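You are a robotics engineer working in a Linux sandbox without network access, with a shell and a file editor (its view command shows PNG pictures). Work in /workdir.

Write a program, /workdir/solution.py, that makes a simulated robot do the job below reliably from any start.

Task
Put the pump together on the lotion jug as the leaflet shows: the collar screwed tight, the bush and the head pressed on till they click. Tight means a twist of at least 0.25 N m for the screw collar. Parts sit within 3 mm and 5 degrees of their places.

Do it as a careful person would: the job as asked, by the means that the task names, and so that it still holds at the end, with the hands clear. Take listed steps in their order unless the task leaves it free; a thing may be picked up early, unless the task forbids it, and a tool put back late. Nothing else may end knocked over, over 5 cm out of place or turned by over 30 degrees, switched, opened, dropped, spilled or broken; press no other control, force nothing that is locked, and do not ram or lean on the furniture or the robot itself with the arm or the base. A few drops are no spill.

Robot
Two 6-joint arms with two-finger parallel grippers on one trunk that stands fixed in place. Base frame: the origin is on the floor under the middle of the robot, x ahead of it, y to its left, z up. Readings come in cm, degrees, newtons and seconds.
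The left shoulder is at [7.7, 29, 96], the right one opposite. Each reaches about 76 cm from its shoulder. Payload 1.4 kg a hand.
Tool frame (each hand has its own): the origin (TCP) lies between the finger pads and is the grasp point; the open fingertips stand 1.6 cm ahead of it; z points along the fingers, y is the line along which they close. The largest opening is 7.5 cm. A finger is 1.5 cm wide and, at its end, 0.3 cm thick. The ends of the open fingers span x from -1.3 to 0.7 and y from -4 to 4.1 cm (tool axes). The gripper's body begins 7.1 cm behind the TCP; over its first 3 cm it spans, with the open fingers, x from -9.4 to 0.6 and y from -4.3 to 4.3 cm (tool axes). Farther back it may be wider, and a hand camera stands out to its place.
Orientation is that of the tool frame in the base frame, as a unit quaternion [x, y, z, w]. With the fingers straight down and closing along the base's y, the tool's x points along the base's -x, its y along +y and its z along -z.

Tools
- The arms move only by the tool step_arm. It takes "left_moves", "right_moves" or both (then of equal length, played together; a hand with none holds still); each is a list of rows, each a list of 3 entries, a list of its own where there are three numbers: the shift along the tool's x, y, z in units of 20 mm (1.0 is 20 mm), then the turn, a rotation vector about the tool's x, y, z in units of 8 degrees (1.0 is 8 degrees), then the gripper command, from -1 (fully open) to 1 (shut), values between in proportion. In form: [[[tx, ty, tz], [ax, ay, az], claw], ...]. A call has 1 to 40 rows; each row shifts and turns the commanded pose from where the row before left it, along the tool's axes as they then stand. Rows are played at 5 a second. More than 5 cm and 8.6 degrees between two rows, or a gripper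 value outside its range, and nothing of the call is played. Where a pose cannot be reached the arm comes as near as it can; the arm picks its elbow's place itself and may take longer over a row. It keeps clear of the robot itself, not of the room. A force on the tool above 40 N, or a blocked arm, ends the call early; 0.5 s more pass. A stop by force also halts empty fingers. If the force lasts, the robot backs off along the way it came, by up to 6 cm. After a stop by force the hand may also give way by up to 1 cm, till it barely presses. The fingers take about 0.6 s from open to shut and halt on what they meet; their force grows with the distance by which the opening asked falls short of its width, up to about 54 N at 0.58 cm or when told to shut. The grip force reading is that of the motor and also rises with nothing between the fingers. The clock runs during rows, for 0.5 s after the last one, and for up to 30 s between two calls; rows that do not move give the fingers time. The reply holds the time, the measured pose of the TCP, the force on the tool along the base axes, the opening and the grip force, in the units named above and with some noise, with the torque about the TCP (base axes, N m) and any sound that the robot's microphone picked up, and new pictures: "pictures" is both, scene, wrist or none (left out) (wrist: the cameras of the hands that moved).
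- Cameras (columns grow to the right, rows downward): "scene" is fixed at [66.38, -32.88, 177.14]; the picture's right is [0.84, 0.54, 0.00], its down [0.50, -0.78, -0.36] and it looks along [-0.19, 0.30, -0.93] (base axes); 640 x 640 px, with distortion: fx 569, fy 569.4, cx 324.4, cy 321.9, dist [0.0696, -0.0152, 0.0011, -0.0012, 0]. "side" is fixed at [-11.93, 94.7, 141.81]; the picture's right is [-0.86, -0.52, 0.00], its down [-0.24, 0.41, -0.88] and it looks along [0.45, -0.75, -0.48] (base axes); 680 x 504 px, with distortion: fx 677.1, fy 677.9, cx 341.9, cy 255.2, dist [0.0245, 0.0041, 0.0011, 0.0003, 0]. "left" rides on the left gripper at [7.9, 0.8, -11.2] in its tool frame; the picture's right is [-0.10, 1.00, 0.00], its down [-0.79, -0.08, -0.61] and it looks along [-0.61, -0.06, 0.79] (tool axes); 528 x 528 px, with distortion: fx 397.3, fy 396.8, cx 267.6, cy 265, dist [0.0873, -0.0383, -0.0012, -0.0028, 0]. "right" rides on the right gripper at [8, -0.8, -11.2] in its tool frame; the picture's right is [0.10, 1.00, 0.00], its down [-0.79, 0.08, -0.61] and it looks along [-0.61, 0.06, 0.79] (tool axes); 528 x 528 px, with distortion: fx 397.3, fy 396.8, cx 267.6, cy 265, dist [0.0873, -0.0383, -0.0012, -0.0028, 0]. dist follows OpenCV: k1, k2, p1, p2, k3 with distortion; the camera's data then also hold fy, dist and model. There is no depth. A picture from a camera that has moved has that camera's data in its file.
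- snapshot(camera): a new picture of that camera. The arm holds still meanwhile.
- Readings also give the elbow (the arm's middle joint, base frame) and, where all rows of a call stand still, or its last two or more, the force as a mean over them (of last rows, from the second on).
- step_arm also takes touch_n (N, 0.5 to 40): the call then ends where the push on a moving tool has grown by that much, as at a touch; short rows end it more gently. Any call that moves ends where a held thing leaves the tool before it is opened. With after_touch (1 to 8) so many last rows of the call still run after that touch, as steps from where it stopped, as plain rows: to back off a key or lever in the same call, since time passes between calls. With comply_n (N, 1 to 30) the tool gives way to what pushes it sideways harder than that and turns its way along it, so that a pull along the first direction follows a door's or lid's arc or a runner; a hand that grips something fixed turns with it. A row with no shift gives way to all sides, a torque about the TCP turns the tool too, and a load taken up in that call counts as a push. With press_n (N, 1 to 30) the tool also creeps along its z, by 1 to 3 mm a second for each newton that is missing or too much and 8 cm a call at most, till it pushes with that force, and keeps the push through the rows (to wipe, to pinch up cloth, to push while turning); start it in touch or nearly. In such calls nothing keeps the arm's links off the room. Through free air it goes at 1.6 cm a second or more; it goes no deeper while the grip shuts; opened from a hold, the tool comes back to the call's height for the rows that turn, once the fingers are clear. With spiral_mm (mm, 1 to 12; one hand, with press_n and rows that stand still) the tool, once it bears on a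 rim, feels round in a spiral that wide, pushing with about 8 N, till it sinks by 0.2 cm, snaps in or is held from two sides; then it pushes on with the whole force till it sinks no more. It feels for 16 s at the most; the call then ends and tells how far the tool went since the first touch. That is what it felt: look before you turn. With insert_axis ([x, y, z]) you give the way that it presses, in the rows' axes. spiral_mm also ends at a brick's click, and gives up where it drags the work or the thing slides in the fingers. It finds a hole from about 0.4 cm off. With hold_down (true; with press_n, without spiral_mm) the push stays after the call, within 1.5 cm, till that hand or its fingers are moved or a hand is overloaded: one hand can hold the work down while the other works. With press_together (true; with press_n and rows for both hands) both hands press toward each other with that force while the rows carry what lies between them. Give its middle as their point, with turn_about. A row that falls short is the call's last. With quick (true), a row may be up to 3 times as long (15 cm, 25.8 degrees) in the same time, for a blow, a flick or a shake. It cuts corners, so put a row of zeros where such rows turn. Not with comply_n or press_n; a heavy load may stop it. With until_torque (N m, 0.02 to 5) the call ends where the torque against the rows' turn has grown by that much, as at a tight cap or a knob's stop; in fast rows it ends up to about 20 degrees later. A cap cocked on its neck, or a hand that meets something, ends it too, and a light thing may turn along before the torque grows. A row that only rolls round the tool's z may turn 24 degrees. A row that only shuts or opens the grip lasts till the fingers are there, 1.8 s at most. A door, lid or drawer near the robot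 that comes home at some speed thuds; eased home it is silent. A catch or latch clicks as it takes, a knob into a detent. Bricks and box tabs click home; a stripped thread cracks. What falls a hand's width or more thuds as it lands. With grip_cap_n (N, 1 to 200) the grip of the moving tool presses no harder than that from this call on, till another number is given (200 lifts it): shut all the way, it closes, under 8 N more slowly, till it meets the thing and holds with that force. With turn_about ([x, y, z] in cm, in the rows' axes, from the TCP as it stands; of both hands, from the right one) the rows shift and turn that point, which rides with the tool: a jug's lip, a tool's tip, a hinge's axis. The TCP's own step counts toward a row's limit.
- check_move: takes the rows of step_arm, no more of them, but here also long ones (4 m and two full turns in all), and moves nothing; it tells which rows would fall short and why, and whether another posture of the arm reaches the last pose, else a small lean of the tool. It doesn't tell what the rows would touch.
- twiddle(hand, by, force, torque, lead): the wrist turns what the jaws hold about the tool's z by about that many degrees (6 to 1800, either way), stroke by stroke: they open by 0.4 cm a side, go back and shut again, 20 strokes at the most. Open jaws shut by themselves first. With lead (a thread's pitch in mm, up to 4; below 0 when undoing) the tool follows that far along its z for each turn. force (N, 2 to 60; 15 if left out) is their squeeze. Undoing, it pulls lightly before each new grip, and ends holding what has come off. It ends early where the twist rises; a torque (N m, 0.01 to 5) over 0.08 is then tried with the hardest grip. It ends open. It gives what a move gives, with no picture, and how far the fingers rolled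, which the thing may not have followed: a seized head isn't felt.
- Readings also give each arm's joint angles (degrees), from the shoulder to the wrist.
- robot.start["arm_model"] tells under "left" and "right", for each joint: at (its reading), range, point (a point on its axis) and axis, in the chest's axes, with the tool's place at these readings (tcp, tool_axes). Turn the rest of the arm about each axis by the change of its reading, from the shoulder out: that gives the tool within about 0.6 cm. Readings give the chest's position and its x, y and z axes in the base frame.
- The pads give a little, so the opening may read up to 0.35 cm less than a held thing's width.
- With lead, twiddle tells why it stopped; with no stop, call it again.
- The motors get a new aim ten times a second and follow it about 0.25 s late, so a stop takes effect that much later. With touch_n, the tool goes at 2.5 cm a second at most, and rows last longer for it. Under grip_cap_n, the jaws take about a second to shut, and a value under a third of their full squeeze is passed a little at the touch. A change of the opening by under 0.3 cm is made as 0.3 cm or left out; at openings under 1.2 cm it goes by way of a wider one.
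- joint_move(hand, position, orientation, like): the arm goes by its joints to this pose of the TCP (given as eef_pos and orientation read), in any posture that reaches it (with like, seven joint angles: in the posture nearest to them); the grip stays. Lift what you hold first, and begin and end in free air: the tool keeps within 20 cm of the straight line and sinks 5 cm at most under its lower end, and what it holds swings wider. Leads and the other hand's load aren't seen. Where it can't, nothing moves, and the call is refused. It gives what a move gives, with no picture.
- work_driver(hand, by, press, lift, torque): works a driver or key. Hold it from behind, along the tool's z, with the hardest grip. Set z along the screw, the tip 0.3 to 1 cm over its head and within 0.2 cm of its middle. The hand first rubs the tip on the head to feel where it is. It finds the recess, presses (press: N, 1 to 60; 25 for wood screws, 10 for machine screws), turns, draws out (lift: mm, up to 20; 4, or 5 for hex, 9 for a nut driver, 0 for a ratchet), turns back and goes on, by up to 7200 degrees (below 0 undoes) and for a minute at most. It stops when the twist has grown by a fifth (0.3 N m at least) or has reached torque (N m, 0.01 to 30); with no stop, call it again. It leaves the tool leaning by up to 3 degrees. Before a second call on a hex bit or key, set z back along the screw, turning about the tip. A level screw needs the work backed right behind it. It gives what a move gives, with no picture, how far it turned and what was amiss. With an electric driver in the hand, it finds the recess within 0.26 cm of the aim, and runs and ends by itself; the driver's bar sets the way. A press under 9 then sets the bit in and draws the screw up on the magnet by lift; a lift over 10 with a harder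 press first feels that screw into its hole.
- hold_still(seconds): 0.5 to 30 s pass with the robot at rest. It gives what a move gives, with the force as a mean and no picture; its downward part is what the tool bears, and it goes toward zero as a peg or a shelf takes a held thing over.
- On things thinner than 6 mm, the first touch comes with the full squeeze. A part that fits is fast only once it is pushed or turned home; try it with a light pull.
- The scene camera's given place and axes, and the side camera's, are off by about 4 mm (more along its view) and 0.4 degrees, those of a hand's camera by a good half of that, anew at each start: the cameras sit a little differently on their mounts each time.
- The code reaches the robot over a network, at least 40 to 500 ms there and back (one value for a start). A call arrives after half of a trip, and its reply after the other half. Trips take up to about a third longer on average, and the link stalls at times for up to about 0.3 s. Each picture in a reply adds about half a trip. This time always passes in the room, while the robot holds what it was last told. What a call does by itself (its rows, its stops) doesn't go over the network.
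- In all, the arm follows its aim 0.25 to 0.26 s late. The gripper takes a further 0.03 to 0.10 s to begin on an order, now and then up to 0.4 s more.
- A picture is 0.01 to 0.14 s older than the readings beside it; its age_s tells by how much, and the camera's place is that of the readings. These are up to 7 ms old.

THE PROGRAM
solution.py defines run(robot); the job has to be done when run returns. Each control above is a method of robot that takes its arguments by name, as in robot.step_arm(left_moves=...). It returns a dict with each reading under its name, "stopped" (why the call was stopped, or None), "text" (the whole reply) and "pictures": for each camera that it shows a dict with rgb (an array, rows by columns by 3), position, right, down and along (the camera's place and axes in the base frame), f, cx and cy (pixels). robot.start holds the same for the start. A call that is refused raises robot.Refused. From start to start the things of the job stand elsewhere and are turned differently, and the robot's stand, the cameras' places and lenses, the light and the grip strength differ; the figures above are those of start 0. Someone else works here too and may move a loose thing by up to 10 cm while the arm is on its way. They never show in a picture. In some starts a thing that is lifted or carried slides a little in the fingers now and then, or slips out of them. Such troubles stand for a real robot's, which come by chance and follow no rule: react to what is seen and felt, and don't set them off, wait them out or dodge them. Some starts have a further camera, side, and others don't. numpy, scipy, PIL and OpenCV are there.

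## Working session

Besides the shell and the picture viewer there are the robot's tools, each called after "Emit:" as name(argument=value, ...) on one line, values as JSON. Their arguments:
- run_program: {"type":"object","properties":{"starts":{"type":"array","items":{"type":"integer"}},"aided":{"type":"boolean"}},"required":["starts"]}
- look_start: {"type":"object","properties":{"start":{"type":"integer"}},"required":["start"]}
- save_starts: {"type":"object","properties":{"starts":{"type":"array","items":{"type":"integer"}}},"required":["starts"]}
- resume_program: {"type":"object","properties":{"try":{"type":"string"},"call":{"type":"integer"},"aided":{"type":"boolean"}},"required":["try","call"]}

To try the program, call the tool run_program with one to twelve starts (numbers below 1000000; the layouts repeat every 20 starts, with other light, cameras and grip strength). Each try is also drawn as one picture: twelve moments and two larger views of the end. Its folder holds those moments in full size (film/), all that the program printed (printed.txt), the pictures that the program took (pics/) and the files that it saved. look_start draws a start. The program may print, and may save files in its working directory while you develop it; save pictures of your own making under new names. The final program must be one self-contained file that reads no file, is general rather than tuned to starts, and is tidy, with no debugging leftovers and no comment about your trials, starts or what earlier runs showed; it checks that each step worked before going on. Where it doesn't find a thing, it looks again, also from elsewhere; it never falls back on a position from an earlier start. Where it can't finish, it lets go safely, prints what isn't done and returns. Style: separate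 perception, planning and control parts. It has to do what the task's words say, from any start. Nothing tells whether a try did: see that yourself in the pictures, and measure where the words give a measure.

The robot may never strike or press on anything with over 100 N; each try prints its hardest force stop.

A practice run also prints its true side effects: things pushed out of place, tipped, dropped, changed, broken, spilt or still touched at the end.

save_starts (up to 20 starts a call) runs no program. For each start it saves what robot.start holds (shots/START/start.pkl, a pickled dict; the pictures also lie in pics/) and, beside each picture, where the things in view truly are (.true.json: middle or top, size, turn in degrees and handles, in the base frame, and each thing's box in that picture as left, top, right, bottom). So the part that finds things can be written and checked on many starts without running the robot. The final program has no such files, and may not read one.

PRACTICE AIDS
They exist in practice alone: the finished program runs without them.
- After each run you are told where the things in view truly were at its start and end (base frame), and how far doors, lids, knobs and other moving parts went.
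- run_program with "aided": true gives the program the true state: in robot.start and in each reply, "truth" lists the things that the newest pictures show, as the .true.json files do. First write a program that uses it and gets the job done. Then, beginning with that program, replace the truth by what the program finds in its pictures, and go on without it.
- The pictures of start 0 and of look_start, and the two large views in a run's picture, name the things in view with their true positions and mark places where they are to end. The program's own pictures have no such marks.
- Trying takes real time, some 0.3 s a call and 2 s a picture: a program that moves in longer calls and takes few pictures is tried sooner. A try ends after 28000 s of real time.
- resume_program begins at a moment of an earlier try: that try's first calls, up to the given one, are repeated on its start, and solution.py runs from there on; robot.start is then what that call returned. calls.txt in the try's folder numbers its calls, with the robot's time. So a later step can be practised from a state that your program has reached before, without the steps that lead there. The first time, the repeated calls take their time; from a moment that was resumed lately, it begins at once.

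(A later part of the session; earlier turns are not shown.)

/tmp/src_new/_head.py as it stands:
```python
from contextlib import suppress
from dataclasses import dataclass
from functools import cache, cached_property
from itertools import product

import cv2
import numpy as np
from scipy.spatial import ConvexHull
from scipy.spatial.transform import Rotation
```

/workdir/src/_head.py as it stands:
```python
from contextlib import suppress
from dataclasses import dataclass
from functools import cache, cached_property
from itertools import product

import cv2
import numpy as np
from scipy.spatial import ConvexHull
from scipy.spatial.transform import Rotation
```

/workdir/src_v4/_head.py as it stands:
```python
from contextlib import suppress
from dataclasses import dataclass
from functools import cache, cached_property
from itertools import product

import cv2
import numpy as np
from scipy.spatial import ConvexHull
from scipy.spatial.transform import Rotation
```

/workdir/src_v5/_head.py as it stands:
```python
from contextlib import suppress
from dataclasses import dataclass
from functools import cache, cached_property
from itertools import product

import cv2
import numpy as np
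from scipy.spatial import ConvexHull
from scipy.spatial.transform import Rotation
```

View /workdir/runs/038_start279/film.png

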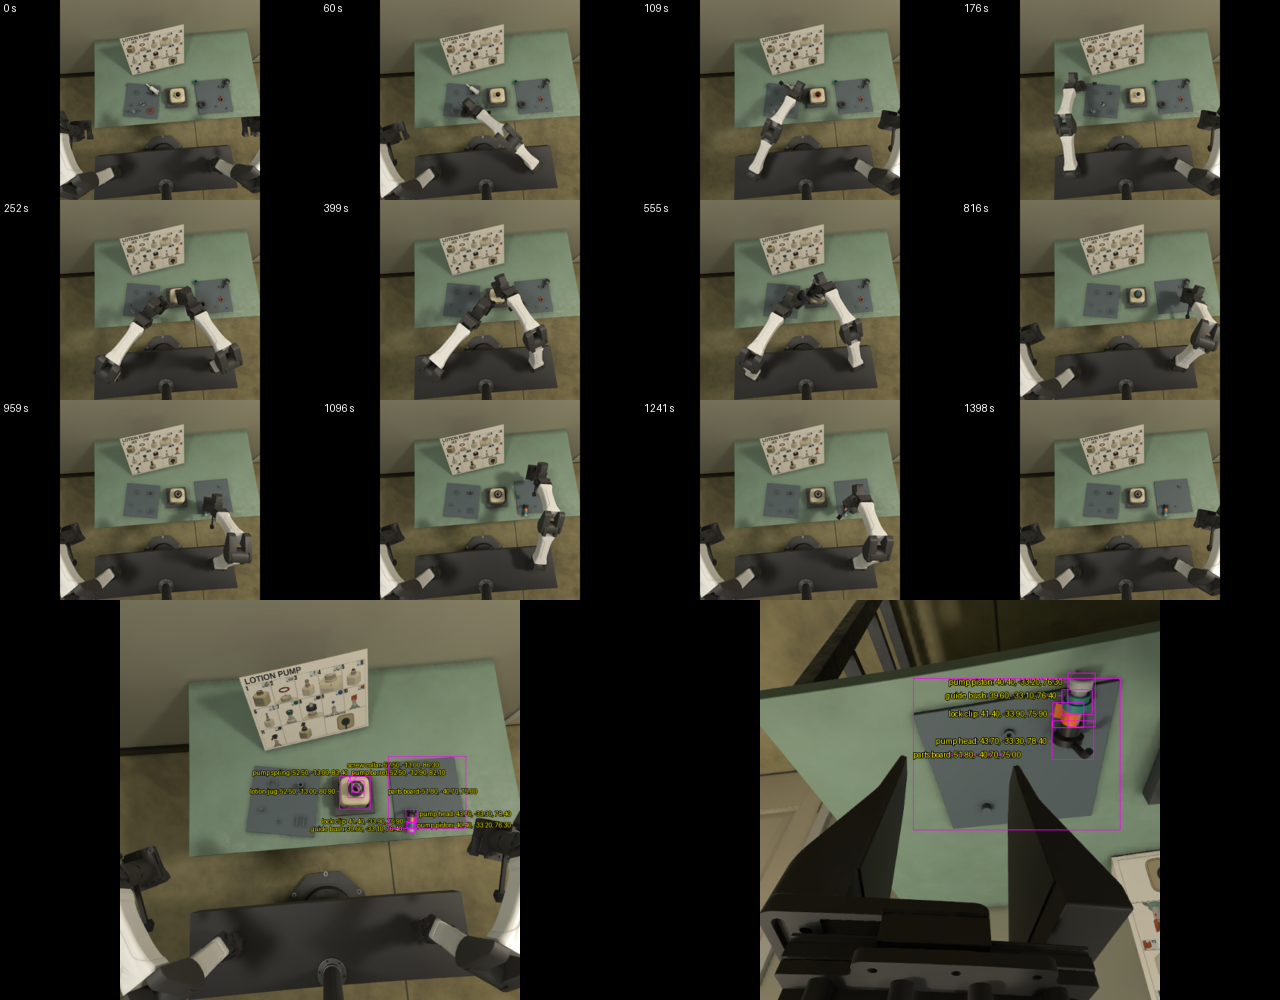

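```bash
cd /workdir; wc -l src/*; cat build.py
```

```text
     9 src/_head.py
   334 src/a_geometry.py
   148 src/b_parts.py
    94 src/c_kinematics.py
   255 src/d_view.py
   166 src/e_belief.py
   300 src/f_scene.py
   176 src/g_finder.py
   542 src/m_planner.py
   191 src/p_control.py
   143 src/s_looking.py
   407 src/t_task.py
  2765 total
# usage: build.py            -> the final program
#        build.py dev [args of dev_run]   -> with logging hooks
import glob,sys
parts=[open(f).read().strip('\n') for f in ['/workdir/src/_head.py']+sorted(glob.glob('/workdir/src/[a-z]_*.py'))]
text='\n\n\n'.join(parts)+'\n'
if sys.argv[1:2]==['dev']:
    hooks=open('/workdir/dev/hooks.py').read()
    text+="\nimport glob,pickle,json,sys,time,os\nnp.set_printoptions(precision=2,suppress=True,linewidth=200)\n"+hooks
    text+="\ndef run(robot):\n    dev_run(robot%s)\n"%''.join(','+a for a in sys.argv[2:])
else:
    text=''.join(l for l in text.splitlines(True) if not l.rstrip().endswith('#dev'))
compile(text,'solution.py','exec');open('/workdir/solution.py','w').write(text);print(len(text.splitlines()),'lines')
```

```bash
cd /workdir; cat src/t_task.py
```

```text
# ======================================================================================
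# The job 2: taking, carrying and fitting parts
# ======================================================================================

PECKS = ((0, 0), (0.15, 0), (-0.15, 0), (0.07, 0.13), (0.07, -0.13), (-0.08, 0.2), (-0.08, -0.2))   # along, across
PUSH_HELD, PUSH_FREE = 20, 36       # N. A part that is held is pressed less hard, since it may wrench the stem.


def take(cell, name, transfer):
    """Brings the fingers round a loose part, looking on the way, shuts them on it and lifts it."""
    scene, arm, planned = cell.scene, cell.arms[transfer.hand], cell.scene.pose(name)

    def grasp():
        return like(name, scene.pose(name), planned) @ inv(planned) @ transfer.take.tool

    def sighted(afresh):
        view, seen = observe(cell, arm.hand)
        support = view.supports.get(name, 0)
        if afresh and support < (0.55 if shiny(name) else 0.65) and find_part(view, name, beat=support + 0.08):
            seen[name] = True
        shift, turn = difference(name, scene.pose(name), planned)
        if seen[name] is False:
            scene.lose(name)
            raise Setback(f"the {name} is not where it was")
        if shift > 0.7 or turn > 8:
            raise Setback(f"the {name} does not lie as it seemed to")
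        return bool(seen[name])

    cell.park(other(arm.hand))
    arm.go_to(backed(grasp(), APPROACH), transfer.take.opening)
    found = sighted(afresh=True)
    arm.glide(backed(grasp(), 1.8))
    if not sighted(afresh=not found) and not found:
        scene.lose(name)
        raise Setback(f"the {name} cannot be made out")
    arm.glide(grasp(), 0.2)
    sighted(afresh=False)
    if size(gap(arm.tool, grasp())[:3]) > 0.15:
        arm.glide(grasp(), 0.2)
    log("grasp error", gap(arm.tool, grasp()) * [1, 1, 1, 57, 57, 57])  #dev
    arm.shut(PARTS[name].squeeze)
    log("opening", arm.opening, transfer.hold.width)  #dev
    if not (arm.opening > 0.15 if transfer.hold.makeshift else arm.grips(transfer.hold.width)):
        raise Setback(f"the fingers did not shut on the {name}")
    scene.sounds.clear()
    scene.belief.attach(name, arm.hand)
    if transfer.hold.makeshift:
        scene.belief.loosen(name, doubts(name, 0.3, 15))
    else:
        meant, aligned = inv(transfer.take.tool) @ planned, not (PARTS[name].wall or PARTS[name].form == "ball")
        scene.belief.loosen(name, doubts(name, 0.15, 3))
        scene.belief.constrain(arm.hand, name, lambda pose: (pose - meant)[1, 2:], (DEG if aligned else 9, 0.06))
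    lift_clear(cell, arm, name)
    check_hold(cell, arm, name)


def lift_clear(cell, arm, name):
    """Lifts a held part off the table, or off the jug and all that is on it."""
    scene = cell.scene
    if scene.off_axis(name) < 4:
        rise = clear_height(scene, name) - height_over_seat(scene, name)
    else:
        rise = TABLE + 3.3 - lowest(name, scene.pose(name))
    if rise > 0.3:
        arm.glide(lifted(arm.tool, rise))


def check_hold(cell, arm, name, strict=True):
    """Sees how the part lies in the fingers now. Gives what the picture shows to be there."""
    scene = cell.scene
    scene.belief.loosen(name, scene.slack(name) / 100 + doubts(name, 0.02, 0.3))
    view, seen = observe(cell, arm.hand)
    if not seen[name]:
        scene.belief.loosen(name, 2 * scene.slack(name))
        seen[name] = view.measure(name)
    if not arm.holding() or strict and seen[name] is False:
        raise Setback(f"the {name} is not in the fingers as it was")
    return seen


def tool_for(scene, name, pose, near):
    """The pose of the tool, close to the one given, that brings the part that it holds to a pose."""
    held = scene.belief.poses[name]
    return like(name, pose, near @ held) @ inv(held)


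def set_down(cell, name, transfer):
    """Lays a held part on the table."""
    scene, arm, pose = cell.scene, cell.arms[transfer.hand], lifted(transfer.target.pose, transfer.leave.height)
    cell.park(other(arm.hand))
    arm.go_to(tool_for(scene, name, lifted(pose, 3.0), transfer.leave.tool))
    check_hold(cell, arm, name, strict=False)
    arm.glide(tool_for(scene, name, lifted(pose, 1.0), arm.tool), 0.3)
    check_hold(cell, arm, name, strict=False)
    arm.lower(tool_for(scene, name, lifted(pose, 0.05), arm.tool))
    arm.open(transfer.leave.opening)
    scene.belief.attach(name, None)
    scene.belief.loosen(name, doubts(name, 0.25 + transfer.leave.height, 4))
    arm.back_off()
    observe(cell, arm.hand)


def look_from_both(cell, arm, name):
    """Sees with both hands' cameras how a held part stands over the jug."""
    sights = check_hold(cell, arm, name), observe(cell, other(arm.hand))[1]
    for things in (("jug", PARTS[name].onto), (name,)):
        if not any(seen[thing] for seen in sights for thing in things):
            raise Setback(f"the {things[0]} cannot be made out")


def line_up(cell, arm, name, height):
    """Comes down to a height over the seat, again and again, until both cameras see the part on the axis."""
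    scene, bias = cell.scene, np.zeros(3)
    for attempt in range(5):
        for extra, pace in ((1.0, 0.3), (0.0, 0.2)):
            arm.glide(frame(bias) @ tool_for(scene, name, entry_pose(scene, name, height + extra), arm.tool), pace)
        look_from_both(cell, arm, name)
        off, turn = miss(scene, name), difference(name, scene.pose(name), entry_pose(scene, name, height))[1]
        log("miss", off, "turn", turn, "height", height_over_seat(scene, name) - height)  #dev
        if size(off) < PARTS[name].play * (1 + 0.25 * attempt) and turn < 2 + 0.5 * attempt:
            return
        bias += 0.5 * np.clip(off, -0.2, 0.2) * (attempt > 0)
    raise Setback(f"the {name} does not line up")


def bring_down(cell, arm, name, height):
    """Lowers a part that is lined up. Where it lands on the rim, it is tried again a little to this side or that."""
    scene, part, start = cell.scene, PARTS[name], arm.tool
    outward, probe = spin(heading(start[:3, 3] - arm.model.chain.base)), max(height, part.safe - 0.7)

    def at(level):
        shift = apply(outward, [part.aim + np.sign(part.aim) * along, across, 0])
        return frame(shift) @ tool_for(scene, name, entry_pose(scene, name, level), start)

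    def has_entered(leeway):
        return height_over_seat(scene, name) < part.safe + leeway and size(miss(scene, name)) < 0.55

    for attempt, (along, across) in enumerate(PECKS):
        if attempt:
            arm.glide(at(part.meets + 1.2), 0.3)
            scene.jolt()
            look_from_both(cell, arm, name)
            arm.glide(at(part.meets + 0.7), 0.2)
        arm.lower(at(probe))
        log("down", attempt, miss(scene, name), height_over_seat(scene, name), "probe", probe, "lean", tilt(scene.pose(part.onto)) / DEG)  #dev
        if has_entered(0):
            break
    if has_entered(0) and name == "bush":       # it stands the piston upright as it goes down
        enter_seated(scene, part.onto)
        arm.lower(at(probe - 0.2))
    if has_entered(0) and probe > height + 0.1:
        arm.lower(at(height))
    scene.jolt()
    check_hold(cell, arm, name)
    log("down at", height_over_seat(scene, name), "for", height)  #dev
    if not has_entered(0.1):
        raise Setback(f"the {name} met something on its way down")


def put_on(cell, name, transfer):
    """Carries a held part over the jug, lines it up, lowers it and lets go."""
    scene, arm, part, leave = cell.scene, cell.arms[transfer.hand], PARTS[name], transfer.leave
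    last = part.meets + 0.55 if part.safe else leave.height
    high = tool_for(scene, name, entry_pose(scene, name, max(clear_height(scene, name), last + 1.3)), leave.tool)
    low = tool_for(scene, name, lifted(seat_pose(scene, name), leave.height), leave.tool)
    take_stations(cell, arm.hand, [high, low, backed(low, APPROACH)], mouth(scene, name))
    scene.belief.loosen(name, scene.slack(name) / 12)
    check_hold(cell, arm, name)
    observe(cell, other(arm.hand))
    line_up(cell, arm, name, last)
    if part.safe:
        bring_down(cell, arm, name, max(leave.height, part.waits - 0.15))
    if leave.height < part.waits and "bush" in scene.latched:
        arm.shut(FIRMEST)
        arm.press_till_click(name, scene.pose(name)[:3, 3], height_over_seat(scene, name), PUSH_HELD)
    let_go(cell, arm, name, leave.opening)


def let_go(cell, arm, name, opening):
    """Opens the fingers over the jug, draws them back, and sees where the part has come to rest."""
    scene = cell.scene
    height = height_over_seat(scene, name)
    arm.open(opening)
    scene.lose(name)
    scene.jolt()
    arm.back_off()
    views = [observe(cell, hand)[0] for hand in HANDS]
    if not see_on_jug(scene, views, name, height, yaws=[0]):
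        if name in scene.latched or PARTS[name].sunk and "thud" not in scene.sounds:
            enter_seated(scene, name)


def check_rest(scene, name):
    """Sees to it that a part on the jug rests as it should; if not, it counts as loose again."""
    part, height = PARTS[name], height_over_seat(scene, name)
    turn = difference(name, scene.pose(name), seat_pose(scene, name))[1]
    log("rests", name, "height", height, "miss", miss(scene, name), "turn", turn)  #dev
    if part.form != "ball" and (height > part.waits + 0.45 or size(miss(scene, name)) > 0.45
                                or turn > (3.8 if part.form == "keyed" else 8)):
        scene.belief.attach(name, None)
        raise Setback(f"the {name} does not sit right")


def press_home(cell, name):
    """Presses a part down with the fingertips until it clicks. The bush is pressed through the clip, if that is on."""
    scene, spot, opening = cell.scene, np.array([0.6, 0, FINGERTIP]), PARTS[name].pressed_at
    upper = "clip" if name == "bush" and "clip" in scene.assembly() else name

    def top():
        return top_of(scene, upper)

    def over(height):
        return frame(top() + height * UP, turn) @ frame(-spot)

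    wide = opening and opening + 1.2
    hand, turn = plan_reach(scene, upper, top(), spot, wide)
    arm = cell.arms[hand]
    take_stations(cell, hand, [backed(over(0.4), APPROACH), over(0)], top(), wide)
    for back, pace in ((1.2, 0.5), (0.0, 0.2)):
        observe(cell, hand)
        arm.glide(backed(over(0.4), back), pace)
    for each in HANDS:
        observe(cell, each)
    log("press error", gap(arm.tool, over(0.4))[:3])  #dev
    if size(gap(arm.tool, over(0.4))[:2]) > 0.12:
        arm.glide(over(0.3), 0.2)
    arm.open(opening)
    start = arm.tool
    arm.press_till_click(name, top(), apply(start, spot)[2] - top()[2] + PARTS[name].waits, PUSH_FREE)
    arm.glide(lifted(start, 0.5), 0.3)
    arm.open(wide)
    scene.jolt()
    scene.belief.loosen(name, doubts(name, (0, 0, PARTS[name].waits), 1.5))
    arm.back_off()
    for each in HANDS:
        observe(cell, each)
    log("pressed", scene.sounds, height_over_seat(scene, name))  #dev
    if name not in scene.latched:
        raise Setback(f"the {name} has not clicked")


def screw_tight(cell, name):
    """Screws the collar down stroke by stroke, and then pulls it tight."""
    scene, spot, stroke, width = cell.scene, np.array([0, 0, 0.6]), 80 * DEG, PARTS[name].grips[0][1]

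    def middle():
        return scene.pose(name)[:3, 3]

    def grip():
        return frame(middle() + 0.3 * UP, turn) @ frame(-spot)

    def arc(angle, drop=0.0):
        shares = np.linspace(0, 1, int(abs(angle) / (3 * DEG)) + 2)[1:]
        return [lifted(frame(middle()) @ spin(angle * share) @ frame(-middle()) @ arm.tool, -drop * share) for share in shares]

    hand, turn = plan_reach(scene, name, middle() - 0.4 * UP, spot, width + 1.6, stroke)
    arm, jams = cell.arms[hand], 0
    swept = [frame(middle()) @ spin(-stroke * share) @ frame(-middle()) @ grip() for share in (0, 0.5, 1)]
    take_stations(cell, hand, [backed(grip(), APPROACH), *swept], middle(), width + 1.6)
    observe(cell, hand)
    for _ in range(20):
        arm.glide(grip(), 0.3)
        for each in HANDS:
            observe(cell, each)
        height = height_over_seat(scene, name)
        if size(gap(arm.tool, grip())[:3]) > 0.15:
            arm.glide(grip(), 0.2)
        arm.shut(FIRMEST)
        if not arm.grips(width):
            raise Setback(f"the fingers did not shut on the {name}")
        stopped = arm.trace(arc(-stroke, 0.16), until_torque=0.3)["stopped"]
        log("stroke", height, bool(stopped), "tilt", tilt(scene.pose(name)) / DEG)  #dev
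        tight = stopped and height < 0.3 and any(arm.twist(arc(-degrees * DEG)) > TIGHT for degrees in np.arange(1.5, 8, 0.75))
        if stopped and height >= 0.3:
            jams += 1
            arm.trace(arc(turn_onto(UP, arm.tool[:3, 1], turn[:, 1]) + 20 * DEG * (jams > 1)), until_torque=0.6)
        if stopped:
            arm.relax()
        arm.open(width + 1.6)
        scene.jolt()
        scene.belief.loosen(name, doubts(name, 0.08, 0.5))
        if tight or jams > 3:
            break
        arm.follow(arm.waypoints(arc(turn_onto(UP, arm.tool[:3, 1], turn[:, 1]))))
    arm.back_off(APPROACH + 1)
    if not tight:
        raise Setback(f"the {name} does not come tight")


# ======================================================================================
# The job 3: the steps in their order, and what to do when one fails
# ======================================================================================

TIGHT = 0.48        # N m as read, which includes the wrist's friction


def recover(cell):
    """After a setback: notes what has left the fingers, and draws the hands back from what they were at."""
    scene = cell.scene
    for arm in cell.arms.values():
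        with suppress(Setback):
            arm.relax()
            name = scene.held_by(arm.hand)
            if name and arm.holding() and name not in scene.latched:
                lift_clear(cell, arm, name)
                continue
            if name:
                scene.lose(name)
            if arm.claw == 1.0:
                arm.open(min(arm.opening + 1.2, WIDEST))
            if Room(scene, arm.hand).clearance(arm.tool, arm.opening) < 2.0 or name:
                arm.back_off()


def finish(cell, name):
    """Makes fast a part that rests on the jug. One that has clicked is never pulled off again."""
    if name not in cell.scene.latched:
        check_rest(cell.scene, name)
        if PARTS[name].pressed_at is not None:
            press_home(cell, name)
        elif name == "collar":
            screw_tight(cell, name)


def move_part(cell, name, transfer):
    """Carries out the next piece of a transfer, and remembers where it went wrong if it does."""
    log(name, describe(transfer))  #dev
    if transfer.hand is None:
        raise Impasse(f"there is no way to handle the {name} as it lies")
    loose = cell.scene.is_loose(name)
    try:
        (take if loose else put_on if isinstance(transfer.target, OnJug) else set_down)(cell, name, transfer)
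    except Setback:
        cell.scene.mishaps.append((transfer.hand, (transfer.take if loose else transfer.leave).tool))
        raise


def bush_has_popped(scene):
    return "bush" in scene.assembly() and "bush" not in scene.latched


def mend_catch(cell, name):
    """Takes a step toward pressing the bush home again. The hands have to be empty for it, and the head off."""
    scene = cell.scene
    if "head" in scene.latched:
        raise Impasse("the bush has popped out of its catch under the head")
    if scene.belief.parents[name] in HANDS:
        move_part(cell, name, plan_move(scene, name, direct=False))
    elif name == "head" and scene.off_axis(name) < 4:
        scene.belief.attach(name, None)
        move_part(cell, name, plan_move(scene, name))
    else:
        press_home(cell, "bush")


def fit_part(cell, name):
    """Takes a part from wherever it is to its place, one step at a time."""
    scene, patience, relays = cell.scene, 3, 0
    scene.mishaps.clear()
    for _ in range(30):
        try:
            if not scene.knows(name):
                search(cell, name)
            elif name != "bush" and bush_has_popped(scene):
                mend_catch(cell, name)
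            elif name in scene.assembly():
                finish(cell, name)
                if not bush_has_popped(scene):
                    return
            else:
                loose = scene.is_loose(name)
                transfer = plan_move(scene, name, loose or patience > 0 or PARTS[name].form == "ball", relays)
                patience = 3 * bool(transfer.hand and not transfer.hold.makeshift) if loose else patience - 1
                move_part(cell, name, transfer)
                relays += scene.is_loose(name)
        except Setback as setback:
            print(f"{name}: {setback}")
            log("SETBACK", name, setback)  #dev
            recover(cell)
    raise Impasse(f"the {name} would not go into place")


def stand_down(cell):
    """Lays down what is held, and takes both hands away."""
    recover(cell)
    for hand, arm in cell.arms.items():
        with suppress(Setback):
            if name := cell.scene.held_by(hand):
                transfer = plan_move(cell.scene, name, direct=False)
                if transfer.hand:
                    set_down(cell, name, transfer)
    for hand in HANDS:
        with suppress(Setback):
            cell.park(hand)


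def run(robot):
    cell, left_to_do = Cell(robot), list(PARTS)
    try:
        survey(cell)
        for name in PARTS:
            fit_part(cell, name)
            left_to_do.remove(name)
    except (Setback, Impasse) as trouble:
        print(f"Giving up: {trouble}.")
    stand_down(cell)
    print("Not fitted: " + ", ".join(left_to_do) if left_to_do else "The pump is together.")
```

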